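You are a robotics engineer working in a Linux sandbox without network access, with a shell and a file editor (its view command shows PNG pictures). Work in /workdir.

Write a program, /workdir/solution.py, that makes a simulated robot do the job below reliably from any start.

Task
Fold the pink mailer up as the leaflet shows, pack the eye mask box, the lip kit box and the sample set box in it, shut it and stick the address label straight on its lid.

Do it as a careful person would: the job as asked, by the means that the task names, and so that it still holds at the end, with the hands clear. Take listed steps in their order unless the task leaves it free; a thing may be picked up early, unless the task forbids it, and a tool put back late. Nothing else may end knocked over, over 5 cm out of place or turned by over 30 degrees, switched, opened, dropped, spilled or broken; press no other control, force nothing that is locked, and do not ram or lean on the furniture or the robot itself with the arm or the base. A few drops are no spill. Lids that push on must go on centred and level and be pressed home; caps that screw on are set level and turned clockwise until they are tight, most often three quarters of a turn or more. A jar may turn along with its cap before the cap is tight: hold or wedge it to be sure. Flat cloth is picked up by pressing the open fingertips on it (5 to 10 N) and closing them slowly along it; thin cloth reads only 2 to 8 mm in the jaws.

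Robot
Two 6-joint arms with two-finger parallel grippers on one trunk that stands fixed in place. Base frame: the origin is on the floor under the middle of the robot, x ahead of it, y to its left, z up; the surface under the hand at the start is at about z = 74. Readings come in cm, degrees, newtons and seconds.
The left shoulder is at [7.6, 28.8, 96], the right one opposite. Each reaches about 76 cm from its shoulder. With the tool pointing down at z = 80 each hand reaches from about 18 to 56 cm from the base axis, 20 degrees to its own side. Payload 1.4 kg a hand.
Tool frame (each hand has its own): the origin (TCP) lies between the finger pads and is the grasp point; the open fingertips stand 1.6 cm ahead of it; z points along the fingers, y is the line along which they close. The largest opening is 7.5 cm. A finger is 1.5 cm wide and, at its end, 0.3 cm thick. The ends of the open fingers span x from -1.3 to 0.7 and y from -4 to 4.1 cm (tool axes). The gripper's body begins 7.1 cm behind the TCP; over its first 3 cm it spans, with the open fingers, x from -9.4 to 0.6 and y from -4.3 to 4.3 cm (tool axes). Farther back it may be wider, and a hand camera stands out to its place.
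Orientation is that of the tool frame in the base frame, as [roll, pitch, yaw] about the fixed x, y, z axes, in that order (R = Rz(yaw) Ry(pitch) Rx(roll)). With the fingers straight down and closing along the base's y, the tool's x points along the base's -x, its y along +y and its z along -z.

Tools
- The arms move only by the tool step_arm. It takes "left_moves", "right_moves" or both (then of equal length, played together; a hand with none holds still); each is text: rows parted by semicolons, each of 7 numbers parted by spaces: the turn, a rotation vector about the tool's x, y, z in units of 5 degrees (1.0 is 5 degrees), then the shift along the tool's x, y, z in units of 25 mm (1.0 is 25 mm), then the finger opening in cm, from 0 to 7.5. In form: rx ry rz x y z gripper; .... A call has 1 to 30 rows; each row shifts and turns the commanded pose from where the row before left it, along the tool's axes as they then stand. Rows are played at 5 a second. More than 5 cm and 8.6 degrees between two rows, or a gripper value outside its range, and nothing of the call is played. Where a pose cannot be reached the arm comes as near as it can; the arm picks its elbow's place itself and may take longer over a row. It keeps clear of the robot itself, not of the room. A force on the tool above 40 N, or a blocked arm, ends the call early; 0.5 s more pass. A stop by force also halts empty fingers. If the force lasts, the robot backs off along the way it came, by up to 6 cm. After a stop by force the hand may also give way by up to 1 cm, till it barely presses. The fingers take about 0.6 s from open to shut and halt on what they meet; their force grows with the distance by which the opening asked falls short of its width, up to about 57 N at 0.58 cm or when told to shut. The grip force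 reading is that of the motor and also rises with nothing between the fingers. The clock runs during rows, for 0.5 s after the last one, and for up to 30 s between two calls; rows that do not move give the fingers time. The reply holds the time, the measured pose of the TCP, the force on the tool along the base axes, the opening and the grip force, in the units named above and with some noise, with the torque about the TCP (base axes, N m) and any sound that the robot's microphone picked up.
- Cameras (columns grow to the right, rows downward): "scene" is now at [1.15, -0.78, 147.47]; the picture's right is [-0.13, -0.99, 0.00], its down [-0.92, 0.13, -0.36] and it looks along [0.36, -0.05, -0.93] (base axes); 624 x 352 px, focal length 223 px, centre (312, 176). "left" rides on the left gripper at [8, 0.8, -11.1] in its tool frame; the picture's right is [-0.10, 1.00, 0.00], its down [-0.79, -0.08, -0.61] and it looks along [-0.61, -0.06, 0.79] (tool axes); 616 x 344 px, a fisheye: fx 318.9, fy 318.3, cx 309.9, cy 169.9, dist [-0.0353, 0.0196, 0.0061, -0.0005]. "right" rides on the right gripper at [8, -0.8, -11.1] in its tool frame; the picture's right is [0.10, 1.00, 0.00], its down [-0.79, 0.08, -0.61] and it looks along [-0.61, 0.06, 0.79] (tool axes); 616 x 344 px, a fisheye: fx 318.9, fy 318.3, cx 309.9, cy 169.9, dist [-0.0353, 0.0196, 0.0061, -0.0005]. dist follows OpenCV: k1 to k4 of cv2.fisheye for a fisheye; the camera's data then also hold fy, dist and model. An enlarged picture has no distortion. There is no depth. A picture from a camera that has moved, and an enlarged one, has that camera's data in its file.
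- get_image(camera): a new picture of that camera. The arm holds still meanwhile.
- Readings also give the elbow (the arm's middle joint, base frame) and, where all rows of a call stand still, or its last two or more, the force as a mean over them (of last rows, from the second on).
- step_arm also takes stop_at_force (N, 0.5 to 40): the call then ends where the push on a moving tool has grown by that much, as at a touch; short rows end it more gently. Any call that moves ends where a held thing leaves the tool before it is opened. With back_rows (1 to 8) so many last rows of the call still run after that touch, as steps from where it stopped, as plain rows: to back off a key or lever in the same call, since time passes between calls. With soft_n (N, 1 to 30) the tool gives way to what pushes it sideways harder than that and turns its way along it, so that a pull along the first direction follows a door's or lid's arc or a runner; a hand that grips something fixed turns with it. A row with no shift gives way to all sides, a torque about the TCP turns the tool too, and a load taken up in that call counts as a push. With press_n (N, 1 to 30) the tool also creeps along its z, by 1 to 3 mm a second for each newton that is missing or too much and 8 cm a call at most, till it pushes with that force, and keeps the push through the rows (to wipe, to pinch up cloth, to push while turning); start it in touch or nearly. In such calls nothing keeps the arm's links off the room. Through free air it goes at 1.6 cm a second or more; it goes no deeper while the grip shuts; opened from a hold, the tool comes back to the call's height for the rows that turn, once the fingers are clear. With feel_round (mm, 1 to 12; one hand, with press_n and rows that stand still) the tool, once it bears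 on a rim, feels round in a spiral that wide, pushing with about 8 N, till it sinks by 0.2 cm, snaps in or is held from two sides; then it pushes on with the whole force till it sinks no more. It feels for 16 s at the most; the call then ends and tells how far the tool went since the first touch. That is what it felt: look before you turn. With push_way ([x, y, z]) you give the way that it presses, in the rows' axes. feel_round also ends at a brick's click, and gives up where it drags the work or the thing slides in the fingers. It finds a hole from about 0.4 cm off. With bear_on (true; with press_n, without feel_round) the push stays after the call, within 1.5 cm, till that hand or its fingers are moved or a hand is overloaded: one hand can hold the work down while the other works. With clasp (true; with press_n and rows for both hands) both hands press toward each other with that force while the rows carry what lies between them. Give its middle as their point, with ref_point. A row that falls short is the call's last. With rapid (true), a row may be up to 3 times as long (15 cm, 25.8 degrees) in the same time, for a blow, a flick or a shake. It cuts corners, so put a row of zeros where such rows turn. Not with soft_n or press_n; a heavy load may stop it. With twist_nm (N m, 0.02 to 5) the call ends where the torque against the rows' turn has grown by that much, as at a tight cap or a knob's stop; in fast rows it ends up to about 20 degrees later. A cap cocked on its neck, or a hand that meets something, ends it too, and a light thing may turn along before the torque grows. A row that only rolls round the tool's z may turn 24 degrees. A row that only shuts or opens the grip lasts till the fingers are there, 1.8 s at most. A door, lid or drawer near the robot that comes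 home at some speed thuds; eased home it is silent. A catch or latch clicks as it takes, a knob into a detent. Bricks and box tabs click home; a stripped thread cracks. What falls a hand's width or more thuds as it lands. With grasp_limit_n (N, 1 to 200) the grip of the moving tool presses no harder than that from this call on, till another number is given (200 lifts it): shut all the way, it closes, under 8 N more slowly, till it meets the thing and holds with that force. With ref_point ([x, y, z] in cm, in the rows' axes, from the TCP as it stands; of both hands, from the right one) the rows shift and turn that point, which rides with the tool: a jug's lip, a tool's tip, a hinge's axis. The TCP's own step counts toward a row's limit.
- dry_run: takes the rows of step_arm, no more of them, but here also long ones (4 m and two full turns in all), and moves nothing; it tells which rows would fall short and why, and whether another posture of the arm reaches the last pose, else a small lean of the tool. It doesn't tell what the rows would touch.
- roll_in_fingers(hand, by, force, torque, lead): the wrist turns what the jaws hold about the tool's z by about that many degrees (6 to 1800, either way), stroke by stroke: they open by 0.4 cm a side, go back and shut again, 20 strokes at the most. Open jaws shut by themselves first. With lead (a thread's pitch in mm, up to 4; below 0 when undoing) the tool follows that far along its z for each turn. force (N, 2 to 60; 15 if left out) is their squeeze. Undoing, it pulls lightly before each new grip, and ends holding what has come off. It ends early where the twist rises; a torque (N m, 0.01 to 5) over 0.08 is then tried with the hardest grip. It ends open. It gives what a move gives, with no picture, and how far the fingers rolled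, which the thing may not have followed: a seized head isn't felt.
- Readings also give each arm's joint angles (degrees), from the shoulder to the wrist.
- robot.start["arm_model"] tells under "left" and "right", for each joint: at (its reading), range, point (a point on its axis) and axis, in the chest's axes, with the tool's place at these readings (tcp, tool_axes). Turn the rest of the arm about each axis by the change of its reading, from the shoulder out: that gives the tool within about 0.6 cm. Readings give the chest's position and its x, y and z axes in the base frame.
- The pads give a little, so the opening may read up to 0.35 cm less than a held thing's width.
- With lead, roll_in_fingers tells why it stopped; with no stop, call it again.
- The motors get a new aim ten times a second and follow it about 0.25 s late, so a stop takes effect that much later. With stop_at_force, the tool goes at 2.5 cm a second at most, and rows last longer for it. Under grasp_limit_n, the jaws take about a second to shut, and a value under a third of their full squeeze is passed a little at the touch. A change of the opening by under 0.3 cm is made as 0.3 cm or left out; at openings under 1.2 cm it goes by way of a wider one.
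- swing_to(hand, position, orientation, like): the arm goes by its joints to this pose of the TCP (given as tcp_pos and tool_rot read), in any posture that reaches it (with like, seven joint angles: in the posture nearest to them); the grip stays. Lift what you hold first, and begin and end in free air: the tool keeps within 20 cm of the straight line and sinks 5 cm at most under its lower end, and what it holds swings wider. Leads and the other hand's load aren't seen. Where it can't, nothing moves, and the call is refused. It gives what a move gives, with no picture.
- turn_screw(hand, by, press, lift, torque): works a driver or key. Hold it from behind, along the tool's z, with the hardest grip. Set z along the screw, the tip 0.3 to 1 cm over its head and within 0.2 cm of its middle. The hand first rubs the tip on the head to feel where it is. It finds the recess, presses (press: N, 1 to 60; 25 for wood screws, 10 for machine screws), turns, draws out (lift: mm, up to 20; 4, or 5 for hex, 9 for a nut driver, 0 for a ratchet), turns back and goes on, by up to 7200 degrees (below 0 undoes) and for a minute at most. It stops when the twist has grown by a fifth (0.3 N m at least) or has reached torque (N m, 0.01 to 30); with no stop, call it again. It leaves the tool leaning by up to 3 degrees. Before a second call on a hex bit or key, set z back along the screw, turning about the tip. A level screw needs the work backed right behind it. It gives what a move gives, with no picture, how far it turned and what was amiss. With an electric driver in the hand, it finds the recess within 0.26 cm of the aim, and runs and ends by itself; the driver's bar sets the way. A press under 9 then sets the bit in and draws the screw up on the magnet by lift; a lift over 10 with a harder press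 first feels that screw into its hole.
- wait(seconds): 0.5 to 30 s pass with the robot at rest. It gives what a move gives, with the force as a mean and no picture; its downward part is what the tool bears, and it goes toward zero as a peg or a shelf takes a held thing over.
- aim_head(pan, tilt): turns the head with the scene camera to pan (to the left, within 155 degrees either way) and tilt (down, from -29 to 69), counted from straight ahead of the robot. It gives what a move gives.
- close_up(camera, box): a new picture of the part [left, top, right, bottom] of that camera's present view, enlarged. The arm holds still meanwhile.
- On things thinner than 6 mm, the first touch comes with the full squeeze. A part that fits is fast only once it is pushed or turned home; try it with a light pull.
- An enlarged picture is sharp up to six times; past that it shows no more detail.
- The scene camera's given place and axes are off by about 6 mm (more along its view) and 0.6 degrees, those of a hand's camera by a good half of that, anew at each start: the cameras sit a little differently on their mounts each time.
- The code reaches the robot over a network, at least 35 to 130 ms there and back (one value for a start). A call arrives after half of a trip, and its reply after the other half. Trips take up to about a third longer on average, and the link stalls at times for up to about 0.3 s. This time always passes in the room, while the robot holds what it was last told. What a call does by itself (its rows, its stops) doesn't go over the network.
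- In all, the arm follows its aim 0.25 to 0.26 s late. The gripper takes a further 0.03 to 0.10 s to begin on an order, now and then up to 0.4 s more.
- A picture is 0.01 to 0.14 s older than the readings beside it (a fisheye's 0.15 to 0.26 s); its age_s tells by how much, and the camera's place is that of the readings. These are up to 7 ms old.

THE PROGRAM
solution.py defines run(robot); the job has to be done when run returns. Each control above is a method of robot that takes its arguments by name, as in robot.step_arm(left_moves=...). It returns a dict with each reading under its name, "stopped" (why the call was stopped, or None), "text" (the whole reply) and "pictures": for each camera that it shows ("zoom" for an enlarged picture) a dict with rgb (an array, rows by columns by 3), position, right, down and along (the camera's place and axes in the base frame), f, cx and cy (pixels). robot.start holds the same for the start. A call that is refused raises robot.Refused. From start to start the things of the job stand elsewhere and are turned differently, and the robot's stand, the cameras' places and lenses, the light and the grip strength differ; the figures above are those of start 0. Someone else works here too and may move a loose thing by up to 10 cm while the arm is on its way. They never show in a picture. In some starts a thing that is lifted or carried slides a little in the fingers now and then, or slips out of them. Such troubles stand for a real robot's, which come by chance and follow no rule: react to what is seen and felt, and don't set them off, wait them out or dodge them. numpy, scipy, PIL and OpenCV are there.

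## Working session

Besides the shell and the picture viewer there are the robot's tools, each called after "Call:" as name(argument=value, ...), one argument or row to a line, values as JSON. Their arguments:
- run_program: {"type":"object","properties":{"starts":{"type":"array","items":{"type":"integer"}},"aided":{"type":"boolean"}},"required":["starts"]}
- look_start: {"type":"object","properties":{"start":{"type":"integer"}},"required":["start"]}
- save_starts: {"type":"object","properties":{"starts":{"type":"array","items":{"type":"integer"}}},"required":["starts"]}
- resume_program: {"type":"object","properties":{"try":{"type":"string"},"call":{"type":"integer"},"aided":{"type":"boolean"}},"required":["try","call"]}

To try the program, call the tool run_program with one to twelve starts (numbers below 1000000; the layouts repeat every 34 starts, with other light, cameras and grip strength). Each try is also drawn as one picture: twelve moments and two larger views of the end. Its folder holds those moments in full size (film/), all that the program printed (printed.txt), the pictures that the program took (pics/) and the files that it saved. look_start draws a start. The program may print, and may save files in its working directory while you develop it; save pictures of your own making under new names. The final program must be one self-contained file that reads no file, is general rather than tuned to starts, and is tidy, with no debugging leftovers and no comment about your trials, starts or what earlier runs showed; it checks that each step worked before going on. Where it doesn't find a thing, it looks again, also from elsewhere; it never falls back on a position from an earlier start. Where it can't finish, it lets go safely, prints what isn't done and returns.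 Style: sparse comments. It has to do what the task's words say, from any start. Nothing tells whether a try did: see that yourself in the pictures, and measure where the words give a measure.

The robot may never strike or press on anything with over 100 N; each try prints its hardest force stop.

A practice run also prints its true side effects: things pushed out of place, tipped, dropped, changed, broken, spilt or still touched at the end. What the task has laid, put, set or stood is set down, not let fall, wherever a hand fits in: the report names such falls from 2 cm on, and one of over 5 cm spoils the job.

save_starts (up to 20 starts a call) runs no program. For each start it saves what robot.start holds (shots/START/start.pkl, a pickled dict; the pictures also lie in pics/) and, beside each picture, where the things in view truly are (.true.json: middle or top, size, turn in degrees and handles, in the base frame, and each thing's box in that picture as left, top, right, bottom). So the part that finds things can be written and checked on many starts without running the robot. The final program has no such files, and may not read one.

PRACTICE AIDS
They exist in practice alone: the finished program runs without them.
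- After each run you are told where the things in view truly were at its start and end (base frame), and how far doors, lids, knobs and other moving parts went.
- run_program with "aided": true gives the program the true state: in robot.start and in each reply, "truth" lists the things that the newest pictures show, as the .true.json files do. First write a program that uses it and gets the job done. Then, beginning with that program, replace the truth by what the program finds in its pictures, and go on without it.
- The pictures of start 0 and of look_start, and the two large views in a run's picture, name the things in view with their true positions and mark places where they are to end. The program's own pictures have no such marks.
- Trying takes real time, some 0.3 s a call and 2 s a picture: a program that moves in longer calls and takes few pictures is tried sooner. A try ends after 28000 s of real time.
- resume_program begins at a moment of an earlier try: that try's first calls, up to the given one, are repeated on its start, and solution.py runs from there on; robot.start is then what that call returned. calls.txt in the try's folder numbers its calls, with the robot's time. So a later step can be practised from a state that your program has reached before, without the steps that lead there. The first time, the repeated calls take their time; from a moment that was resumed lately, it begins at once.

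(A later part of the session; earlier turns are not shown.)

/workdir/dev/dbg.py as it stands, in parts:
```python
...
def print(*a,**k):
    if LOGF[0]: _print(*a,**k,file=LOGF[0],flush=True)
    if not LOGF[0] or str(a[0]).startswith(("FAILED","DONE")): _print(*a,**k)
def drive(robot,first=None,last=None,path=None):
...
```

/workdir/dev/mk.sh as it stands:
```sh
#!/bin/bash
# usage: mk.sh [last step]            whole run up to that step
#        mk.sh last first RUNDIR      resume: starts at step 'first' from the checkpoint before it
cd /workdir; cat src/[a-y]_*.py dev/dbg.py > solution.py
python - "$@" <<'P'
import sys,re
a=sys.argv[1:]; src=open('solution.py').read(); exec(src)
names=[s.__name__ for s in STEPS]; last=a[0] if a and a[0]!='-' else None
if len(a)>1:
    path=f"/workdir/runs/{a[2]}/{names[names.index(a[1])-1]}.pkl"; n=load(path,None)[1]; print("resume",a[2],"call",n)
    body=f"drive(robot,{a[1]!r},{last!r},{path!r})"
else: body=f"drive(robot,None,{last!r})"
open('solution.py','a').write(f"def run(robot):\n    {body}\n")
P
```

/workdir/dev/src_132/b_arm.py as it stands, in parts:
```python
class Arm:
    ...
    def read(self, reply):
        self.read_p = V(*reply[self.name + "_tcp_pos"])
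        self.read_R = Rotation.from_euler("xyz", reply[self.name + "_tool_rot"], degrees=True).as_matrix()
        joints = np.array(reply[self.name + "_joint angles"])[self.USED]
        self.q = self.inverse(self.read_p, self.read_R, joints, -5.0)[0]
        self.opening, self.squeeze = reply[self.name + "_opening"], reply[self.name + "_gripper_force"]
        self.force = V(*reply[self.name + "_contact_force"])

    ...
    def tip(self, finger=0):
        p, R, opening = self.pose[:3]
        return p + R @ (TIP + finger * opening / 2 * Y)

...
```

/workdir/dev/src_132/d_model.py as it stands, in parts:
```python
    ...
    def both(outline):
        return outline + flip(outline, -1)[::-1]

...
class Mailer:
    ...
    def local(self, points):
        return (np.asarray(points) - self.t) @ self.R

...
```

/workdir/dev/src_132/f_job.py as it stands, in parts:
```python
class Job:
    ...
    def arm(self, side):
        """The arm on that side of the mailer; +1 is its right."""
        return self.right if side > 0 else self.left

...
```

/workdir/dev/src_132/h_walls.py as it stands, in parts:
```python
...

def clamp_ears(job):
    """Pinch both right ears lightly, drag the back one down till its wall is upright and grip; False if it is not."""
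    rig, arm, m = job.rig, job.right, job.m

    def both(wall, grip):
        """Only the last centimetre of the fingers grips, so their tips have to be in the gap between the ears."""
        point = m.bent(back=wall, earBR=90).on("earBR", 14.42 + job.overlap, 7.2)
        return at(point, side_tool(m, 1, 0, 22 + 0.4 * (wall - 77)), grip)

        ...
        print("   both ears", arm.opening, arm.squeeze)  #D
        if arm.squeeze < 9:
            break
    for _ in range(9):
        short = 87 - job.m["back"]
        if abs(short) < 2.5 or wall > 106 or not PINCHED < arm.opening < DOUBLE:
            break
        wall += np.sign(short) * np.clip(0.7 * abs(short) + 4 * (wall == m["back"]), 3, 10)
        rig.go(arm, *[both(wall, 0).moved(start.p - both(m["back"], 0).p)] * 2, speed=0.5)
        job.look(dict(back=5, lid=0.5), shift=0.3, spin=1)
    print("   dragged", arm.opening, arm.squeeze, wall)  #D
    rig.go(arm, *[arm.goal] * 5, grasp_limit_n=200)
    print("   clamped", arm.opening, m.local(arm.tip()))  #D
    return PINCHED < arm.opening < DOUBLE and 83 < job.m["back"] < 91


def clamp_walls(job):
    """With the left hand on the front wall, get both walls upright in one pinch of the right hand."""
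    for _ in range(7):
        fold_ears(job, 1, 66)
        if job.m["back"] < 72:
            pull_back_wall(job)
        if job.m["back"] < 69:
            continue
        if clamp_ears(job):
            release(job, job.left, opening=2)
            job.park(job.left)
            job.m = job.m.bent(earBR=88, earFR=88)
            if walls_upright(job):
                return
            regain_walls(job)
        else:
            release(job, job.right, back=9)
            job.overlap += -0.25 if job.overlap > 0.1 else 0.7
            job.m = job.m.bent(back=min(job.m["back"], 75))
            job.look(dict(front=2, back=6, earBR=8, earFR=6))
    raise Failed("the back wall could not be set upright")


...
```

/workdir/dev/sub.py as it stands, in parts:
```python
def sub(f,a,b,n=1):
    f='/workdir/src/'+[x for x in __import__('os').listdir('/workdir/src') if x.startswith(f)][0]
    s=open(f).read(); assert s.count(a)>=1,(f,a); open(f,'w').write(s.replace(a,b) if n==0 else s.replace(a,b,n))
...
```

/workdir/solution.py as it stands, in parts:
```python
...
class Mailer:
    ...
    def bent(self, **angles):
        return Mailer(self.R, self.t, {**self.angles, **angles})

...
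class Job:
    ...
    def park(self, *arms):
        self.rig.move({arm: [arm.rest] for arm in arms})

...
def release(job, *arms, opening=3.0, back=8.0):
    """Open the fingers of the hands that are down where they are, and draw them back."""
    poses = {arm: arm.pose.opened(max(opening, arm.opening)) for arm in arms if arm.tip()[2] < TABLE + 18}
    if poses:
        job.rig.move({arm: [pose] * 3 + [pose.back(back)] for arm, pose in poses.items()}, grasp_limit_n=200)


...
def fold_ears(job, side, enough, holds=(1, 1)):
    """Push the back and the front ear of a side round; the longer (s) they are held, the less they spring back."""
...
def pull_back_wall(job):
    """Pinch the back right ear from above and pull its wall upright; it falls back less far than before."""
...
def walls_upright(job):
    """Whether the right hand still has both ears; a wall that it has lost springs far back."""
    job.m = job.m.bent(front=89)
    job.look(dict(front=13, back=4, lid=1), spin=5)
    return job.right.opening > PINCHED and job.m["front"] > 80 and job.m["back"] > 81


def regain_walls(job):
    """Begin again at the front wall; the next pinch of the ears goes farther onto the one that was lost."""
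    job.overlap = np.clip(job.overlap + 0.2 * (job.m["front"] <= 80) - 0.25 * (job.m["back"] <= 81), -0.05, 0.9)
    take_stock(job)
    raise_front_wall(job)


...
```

View /workdir/m1.png

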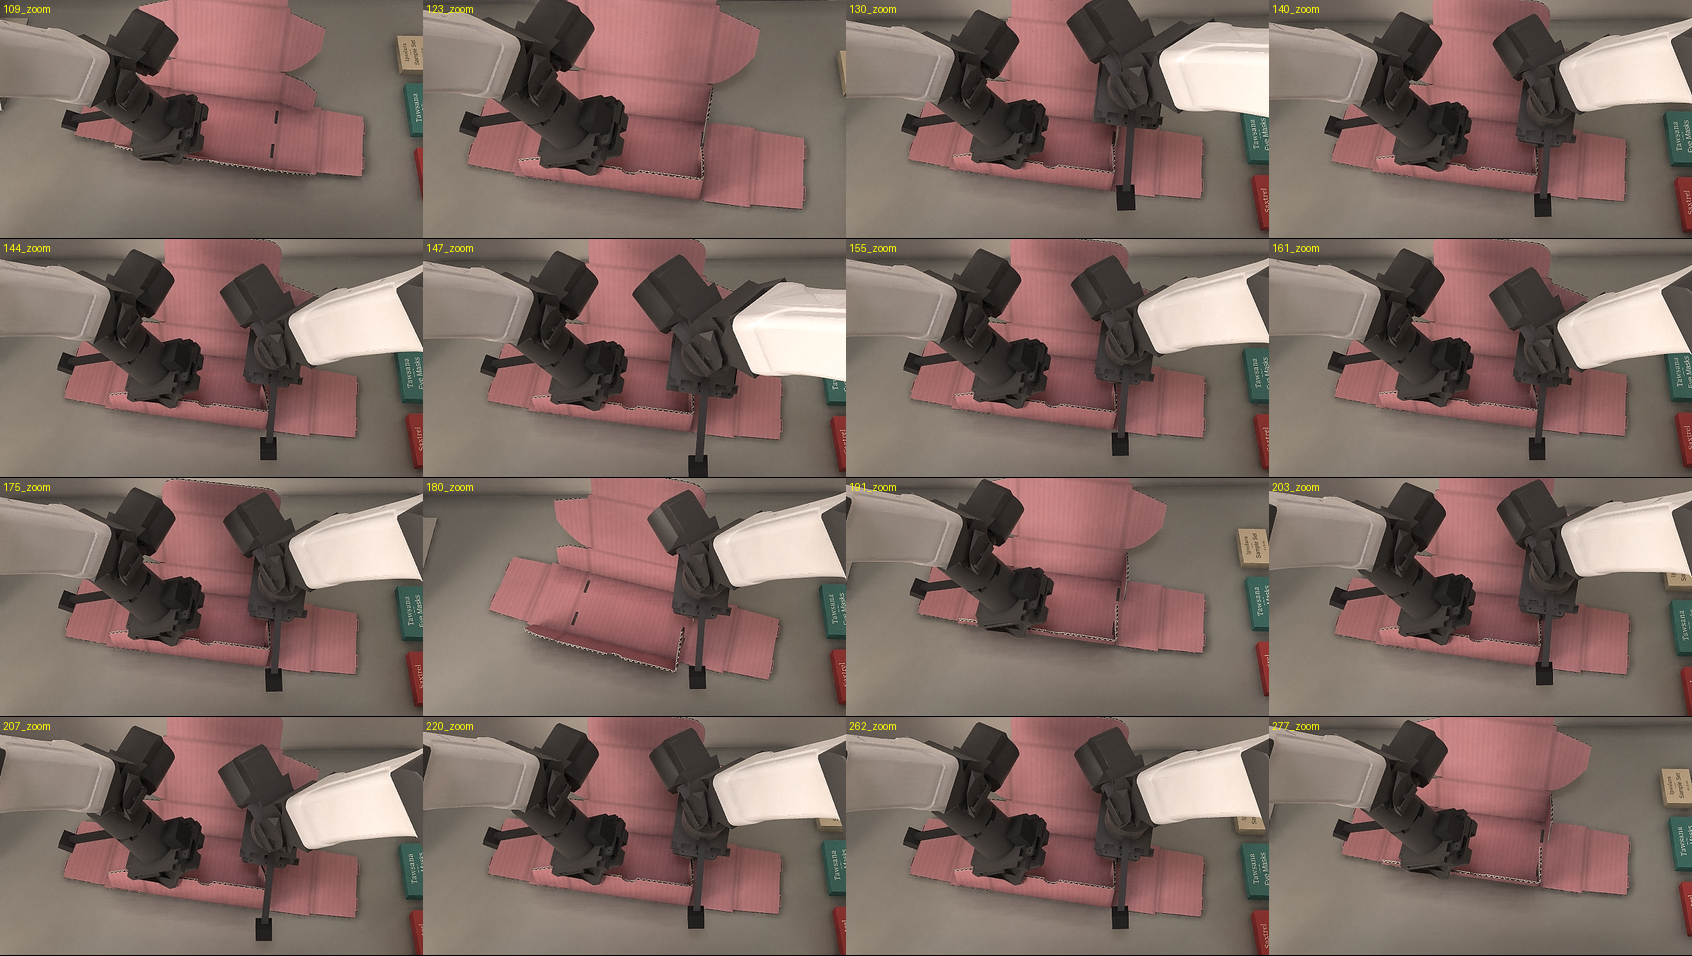

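```bash
cd /workdir && python - <<'E'
import glob,re
for d in sorted(glob.glob('/workdir/runs/1[12]*/log.txt')):
    t=open(d).read()
    for m in re.finditer(r'back=(\d+)[^\n]*\n(?:(?:   (?:NOTE|both ears)[^\n]*\n)*)   both ears (\S+) (\S+)\n((?:   (?:LOOK|NOTE)[^\n]*\n)*)   dragged (\S+) (\S+) (\S+)',t):
        if float(m[7])>100: print(d.split('/')[-2],m[1],m[3],re.findall(r'back=(\d+)',m[4]),m[6],round(float(m[7])))
E
dev/mk.sh clamp_walls
```

```text
117_start130 77 5.1 ['74', '77', '80', '80'] 5.6 108
117_start134 75 4.4 ['77', '79', '84', '88'] 3.6 101
117_start523 76 5.8 ['75', '75', '83', '87'] 3.3 106
117_start525 76 4.7 ['76', '76', '76', '76'] 2.8 110
117_start578 77 5.8 ['78', '79', '82', '87'] 3.8 102
120_start138 77 5.9 ['78', '80', '84', '89'] 4.1 101
120_start143 77 5.3 ['77', '82', '83', '88'] 4.0 101
120_start145 74 5.5 ['74', '75', '80', '79'] 5.3 107
120_start146 77 4.9 ['78', '81', '84', '93', '81', '81', '81', '81'] 2.9 108
121_start149 75 5.7 ['76', '77', '84', '86'] 3.7 103
121_start158 75 4.4 ['75', '76', '81', '79', '78'] 4.8 111
121_start159 77 5.0 ['77', '77', '84', '85'] 4.4 104
124_start13610 77 4.7 ['77', '80', '83', '84', '79', '79'] 2.3 111
124_start510004 77 5.1 ['76', '80', '84', '85'] 3.6 103
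```

Call:
run_program(
  starts=[199],
)

```text
start 199: the program ran to its end; ended at 294 s after 135 calls; force stops 0; side effects: parcel right front ear is still touched; parcel right back ear is still touched; picture: runs/135_start199/film.png
truly, at the start (base frame, cm): pink mailer middle [28.2, 21.7, 74.1], turned -104.0 degrees; eye mask box middle [25.2, -15.1, 74.8], turned -15.0 degrees; pink mailer inside top [28.6, 21.6, 74.3], turned -104.0 degrees; lip kit box middle [52.2, -25.3, 74.8], turned 41.0 degrees; sample set box middle [41.1, -11.9, 74.8], turned -42.0 degrees; address label middle [28.1, 56.1, 81.5], turned -119.0 degrees; pink mailer right inner wall middle [23.4, 2.9, 74.1], turned to 0.0 degrees (shut 90.0, open 0.0); pink mailer left back ear middle [39.7, 30.7, 74.1], turned to 0.0 degrees (shut 90.0, open 0.0); pink mailer right wall top middle [24.3, 6.2, 74.1], turned to 0.0 degrees (shut 90.0, open 0.0); pink mailer left outer wall middle [31.3, 33.8, 74.1], turned to -0.0 degrees (shut 90.0, open 0.0); pink mailer back wall middle [37.0, 19.4, 74.1], turned to -0.0 degrees (shut 90.0, open 0.0); pink mailer right outer wall middle [25.1, 9.6, 74.1], turned to -0.0 degrees (shut 90.0, open 0.0); pink mailer left wall top middle [32.1, 37.2, 74.1], turned to 0.0 degrees (shut 90.0, open 0.0); pink mailer right back ear middle [34.0, 8.2, 74.1], turned to 0.0 degrees (shut 90.0, open 0.0); pink mailer left lid wing middle [48.2, 27.5, 74.1], turned to 0.0 degrees (shut 90.0, open 0.0); pink mailer left inner wall middle [33.0, 40.5, 74.1], turned to 0.0 degrees (shut 90.0, open 0.0)
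truly, at the end (base frame, cm): pink mailer middle [41.8, -1.1, 74.3], turned -100.0 degrees; eye mask box middle [42.9, -32.9, 74.8], turned -1.0 degrees; pink mailer inside top [42.2, -1.2, 74.4], turned -100.0 degrees; lip kit box middle [30.4, -32.1, 74.8], turned -1.0 degrees; sample set box middle [53.8, -32.9, 74.8], turned -2.0 degrees; address label middle [28.1, 56.1, 81.5], turned -119.0 degrees; pink mailer right front ear middle [37.0, -9.4, 77.4], turned to 89.5 degrees (shut 90.0, open 0.0); pink mailer right back ear middle [43.6, -10.6, 77.4], turned to 89.4 degrees (shut 90.0, open 0.0); pink mailer right outer wall middle [39.7, -13.4, 74.3], turned to 0.1 degrees (shut 90.0, open 0.0); pink mailer right wall top middle [39.1, -16.9, 74.3], turned to 1.0 degrees (shut 90.0, open 0.0); pink mailer front wall middle [35.9, -0.1, 77.4], turned to 88.2 degrees (shut 90.0, open 0.0); pink mailer right inner wall middle [38.6, -20.2, 74.4], turned to 1.1 degrees (shut 90.0, open 0.0); pink mailer back wall middle [47.7, -2.1, 77.5], turned to 88.3 degrees (shut 90.0, open 0.0); pink mailer right lid wing middle [46.3, -12.6, 86.4], turned to -1.3 degrees (shut 90.0, open 0.0); pink mailer lid middle [48.0, -2.2, 86.3], turned to -0.6 degrees (shut 90.0, open 0.0); pink mailer left front ear middle [37.9, 11.3, 77.3], turned to 1.2 degrees (shut 90.0, open 0.0)
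truly, parts that move: pink mailer right inner wall turns from 90 (shut) to 0 (open) degrees: 0 at the start, 0 to 1.2 on the way, 1.1 at the end; pink mailer left back ear turns from 90 (shut) to 0 (open) degrees: 0 at the start, -1.2 to 0 on the way, -1.1 at the end; pink mailer right wall top turns from 90 (shut) to 0 (open) degrees: 0 at the start, 0 to 1.5 on the way, 1 at the end; pink mailer left outer wall turns from 90 (shut) to 0 (open) degrees: -0 at the start, -0 to 0.6 on the way, 0.4 at the end; pink mailer back wall turns from 90 (shut) to 0 (open) degrees: -0 at the start, -0.3 to 137.9 on the way, 88.3 at the end; pink mailer right outer wall turns from 90 (shut) to 0 (open) degrees: -0 at the start, -3.5 to 1.1 on the way, 0.1 at the end; pink mailer left wall top turns from 90 (shut) to 0 (open) degrees: 0 at the start, 0 to 0.1 on the way, 0.1 at the end; pink mailer right back ear turns from 90 (shut) to 0 (open) degrees: 0 at the start, -1.1 to 147.6 on the way, 89.4 at the end
DONE
```

```bash
cd /workdir && sed -n '/STEP raise_front/,$p' runs/135_start199/log.txt | cut -c1-150; grep calibrated runs/135_start199/log.txt; cat dev/mk.sh | head -30
```

```text
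STEP raise_front_wall
   LOOK 77 (39.7,1.2,-101) moved [0.1 0.3] 1 share 0.70/165  back=70 lid=-1 front=-0 wingR=24 | 
   NOTE 79 stopped in row 3 (left hand): the held thing left the tool; the commanded pose is now the measured one
   front 0.34
   SEE 86 lowered 
   LOOK 89 (42.0,-0.2,-99) moved [ 3.  -1.2] -3 share 0.70/101  front=66 back=73 lid=-1 earBR=23 wingR=7 | 
   front again 0.27
SAVED raise_front_wall call 90 t 215.1
STEP clamp_walls
   SEE 93 ear 
   SEE 98 ear 
   LOOK 102 (43.0,-0.7,-99) moved [ 1.  -0.5] -0 share 0.70/124  front=90 back=71 lid=-1 wingR=3 earBR=91 earFR=100 | 
   back ear 0.22
   SEE 106 pulled 
   LOOK 109 (43.0,-0.7,-99) moved [-0.  0.] -0 share 0.69/93  front=90 back=79 earBR=89 earFR=98 | 
   both ears 0.25 26.9
   both ears 0.29 5.6
   LOOK 118 (43.0,-0.6,-99) moved [-0.  0.] -0 share 0.66/105  back=78 lid=-1 | 
   LOOK 120 (42.9,-0.6,-99) moved [-0.  0.] -0 share 0.61/99  back=81 lid=-1 | 
   LOOK 122 (42.9,-0.6,-99) moved [-0.  0.] -0 share 0.64/101  back=84 lid=-1 | 
   LOOK 124 (42.9,-0.6,-99) moved [-0. -0.] -0 share 0.76/111  back=92 lid=-1 | 
   LOOK 126 (42.9,-0.6,-99) moved [-0. -0.] -0 share 0.76/114  back=92 lid=-1 | 
   LOOK 128 (42.9,-0.6,-99) moved [-0.  0.] -0 share 0.74/109  back=91 lid=-1 | 
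   LOOK 130 (42.9,-0.7,-99) moved [ 0.1 -0.1] 0 share 0.61/94  back=89 lid=-1 | 
   dragged 0.31 3.2 92.00239608010064
   clamped 0.22 [9.17 0.05 1.42]
   LOOK 135 (42.9,-0.7,-99) moved [-0.1 -0.1] 0 share 0.77/162  front=89 back=89 lid=-1 | 
SAVED clamp_walls call 135 t None
DONE
   calibrated 0.7 8 [-0.32 -1.03  0.04 -1.64  0.27  1.54] [ 0.68 -0.5   0.08 -4.5  -0.39 -0.12]
#!/bin/bash
# usage: mk.sh [last step]            whole run up to that step
#        mk.sh last first RUNDIR      resume: starts at step 'first' from the checkpoint before it
cd /workdir; cat src/[a-y]_*.py dev/dbg.py > solution.py
python - "$@" <<'P'
import sys,re
a=sys.argv[1:]; src=open('solution.py').read(); exec(src)
names=[s.__name__ for s in STEPS]; last=a[0] if a and a[0]!='-' else None
if len(a)>1:
    path=f"/workdir/runs/{a[2]}/{names[names.index(a[1])-1]}.pkl"; n=load(path,None)[1]; print("resume",a[2],"call",n)
    body=f"drive(robot,{a[1]!r},{last!r},{path!r})"
else: body=f"drive(robot,None,{last!r})"
open('solution.py','a').write(f"def run(robot):\n    {body}\n")
P
```

```bash
cd /workdir && cat > /tmp/ed.py <<'E'
exec(open('dev/sub.py').read())
sub('h_w','def clamp_ears(job):','def clamp_ears(job, squeeze):')
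sub('h_w','''both(m["back"], 0).p)] * 2, speed=0.5)
''','''both(m["back"], 0).p)] * 2, speed=0.5, grasp_limit_n=squeeze)
        print("      drag", round(wall), arm.opening, arm.squeeze, m.local(arm.tip()))  #D
''')
sub('h_w','if clamp_ears(job):','if clamp_ears(job, 1):')
E
python /tmp/ed.py; grep -n "def drive" -A22 dev/dbg.py | cut -c1-220; cat src/y_run.py
```

```text
81:def drive(robot,first=None,last=None,path=None):
82-    LOGF[0]=open("log.txt","w")
83-    job=restore(robot,path) if path else Job(robot); names=[s.__name__ for s in STEPS]
84-    for step in STEPS[names.index(first) if first else 0:names.index(last)+1 if last else None]:
85-        print("STEP",step.__name__)
86-        try: step(job)
87-        except Exception as e:
88-            print("FAILED",step.__name__,repr(e),"call",NCALL[0],[f"{f.name}:{f.lineno}" for f in traceback.extract_tb(e.__traceback__)][-4:]); save(job,"failed")
89-            try: see(job,"failed")
90-            except Exception: pass
91-            return job
92-        save(job,step.__name__)
93-    print("DONE")
94-    return job
95-def dlabel(v,l,c=(0,255,0),im=None):
96-    if im is None: im=np.ascontiguousarray(v.pic["rgb"][:,:,::-1]).copy()
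97-    cv2.polylines(im,[np.round(v.px(np.array([l(a*3.5,b*4.75) for a,b in ((1,1),(1,-1),(-1,-1),(-1,1))]))*8).astype(np.int32)],True,c,1,cv2.LINE_AA,3); return im
98-def lseen(job,v,l,share,exp=None):
99-    print("   LABEL",NCALL[0],l.centre,round(bearing(l.R[:,0]),1),"share",round(share,2),*(["off",(l.centre-exp.centre)@exp.R,label_droop[0]] if exp else []),ltruth(job))
100-    if v: cv2.imwrite(f"fit{NCALL[0]:03d}.jpg",dlabel(v,l))
101-def spy(job,arm,point,half=6,tag=""):
102-    rig=job.rig; whole=rig.hand_view(arm); reach=319*half/np.linalg.norm(point-whole.eye)*whole.size/whole.size[1]
103-    mid=np.clip(whole.px(point),reach,whole.size-reach); box=np.r_[mid-reach,mid+reach].astype(int).tolist()
STEPS = [survey, choose_places, clear_cartons, fetch_blank, crease_back_wall, raise_front_wall, clamp_walls, left_side, right_side, pack, fold_wings, tuck_in, stick_label]
```

```bash
cd /workdir && cat > dev/e.py <<'E'
def exp(job):
    k = int(abs(job.left.error[0]) * 1000) % 3
    for i in range(9):
        force = (1, 7, 12)[(i + k) % 3]
        job.overlap = 0.45
        fold_ears(job, 1, 66)
        for _ in range(2):
            if job.m["back"] < 72:
                pull_back_wall(job)
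        ok = clamp_ears(job, force)
        back, up = job.m["back"], None
        if ok:
            release(job, job.left, opening=2)
            job.park(job.left)
            job.m = job.m.bent(earBR=88, earFR=88)
            up = walls_upright(job)
        print("TRIAL", force, ok, up, round(back), round(job.m["front"]), round(job.m["back"]))
        if i < 8:
            regain_walls(job)
E
cat src/[a-y]_*.py dev/dbg.py dev/e.py > solution.py; cat >> solution.py <<'P'

def run(robot):
    job = drive(robot, None, "raise_front_wall")
    try: exp(job)
    except Exception: print("FAILED", traceback.format_exc()[-200:])
P
python -c "import solution"; grep -n "^def print" -A6 dev/dbg.py | cut -c1-200
```

```text
78:def print(*a,**k):
79-    if LOGF[0]: _print(*a,**k,file=LOGF[0],flush=True)
80-    if not LOGF[0] or str(a[0]).startswith(("FAILED","DONE")): _print(*a,**k)
81-def drive(robot,first=None,last=None,path=None):
82-    LOGF[0]=open("log.txt","w")
83-    job=restore(robot,path) if path else Job(robot); names=[s.__name__ for s in STEPS]
84-    for step in STEPS[names.index(first) if first else 0:names.index(last)+1 if last else None]:
```

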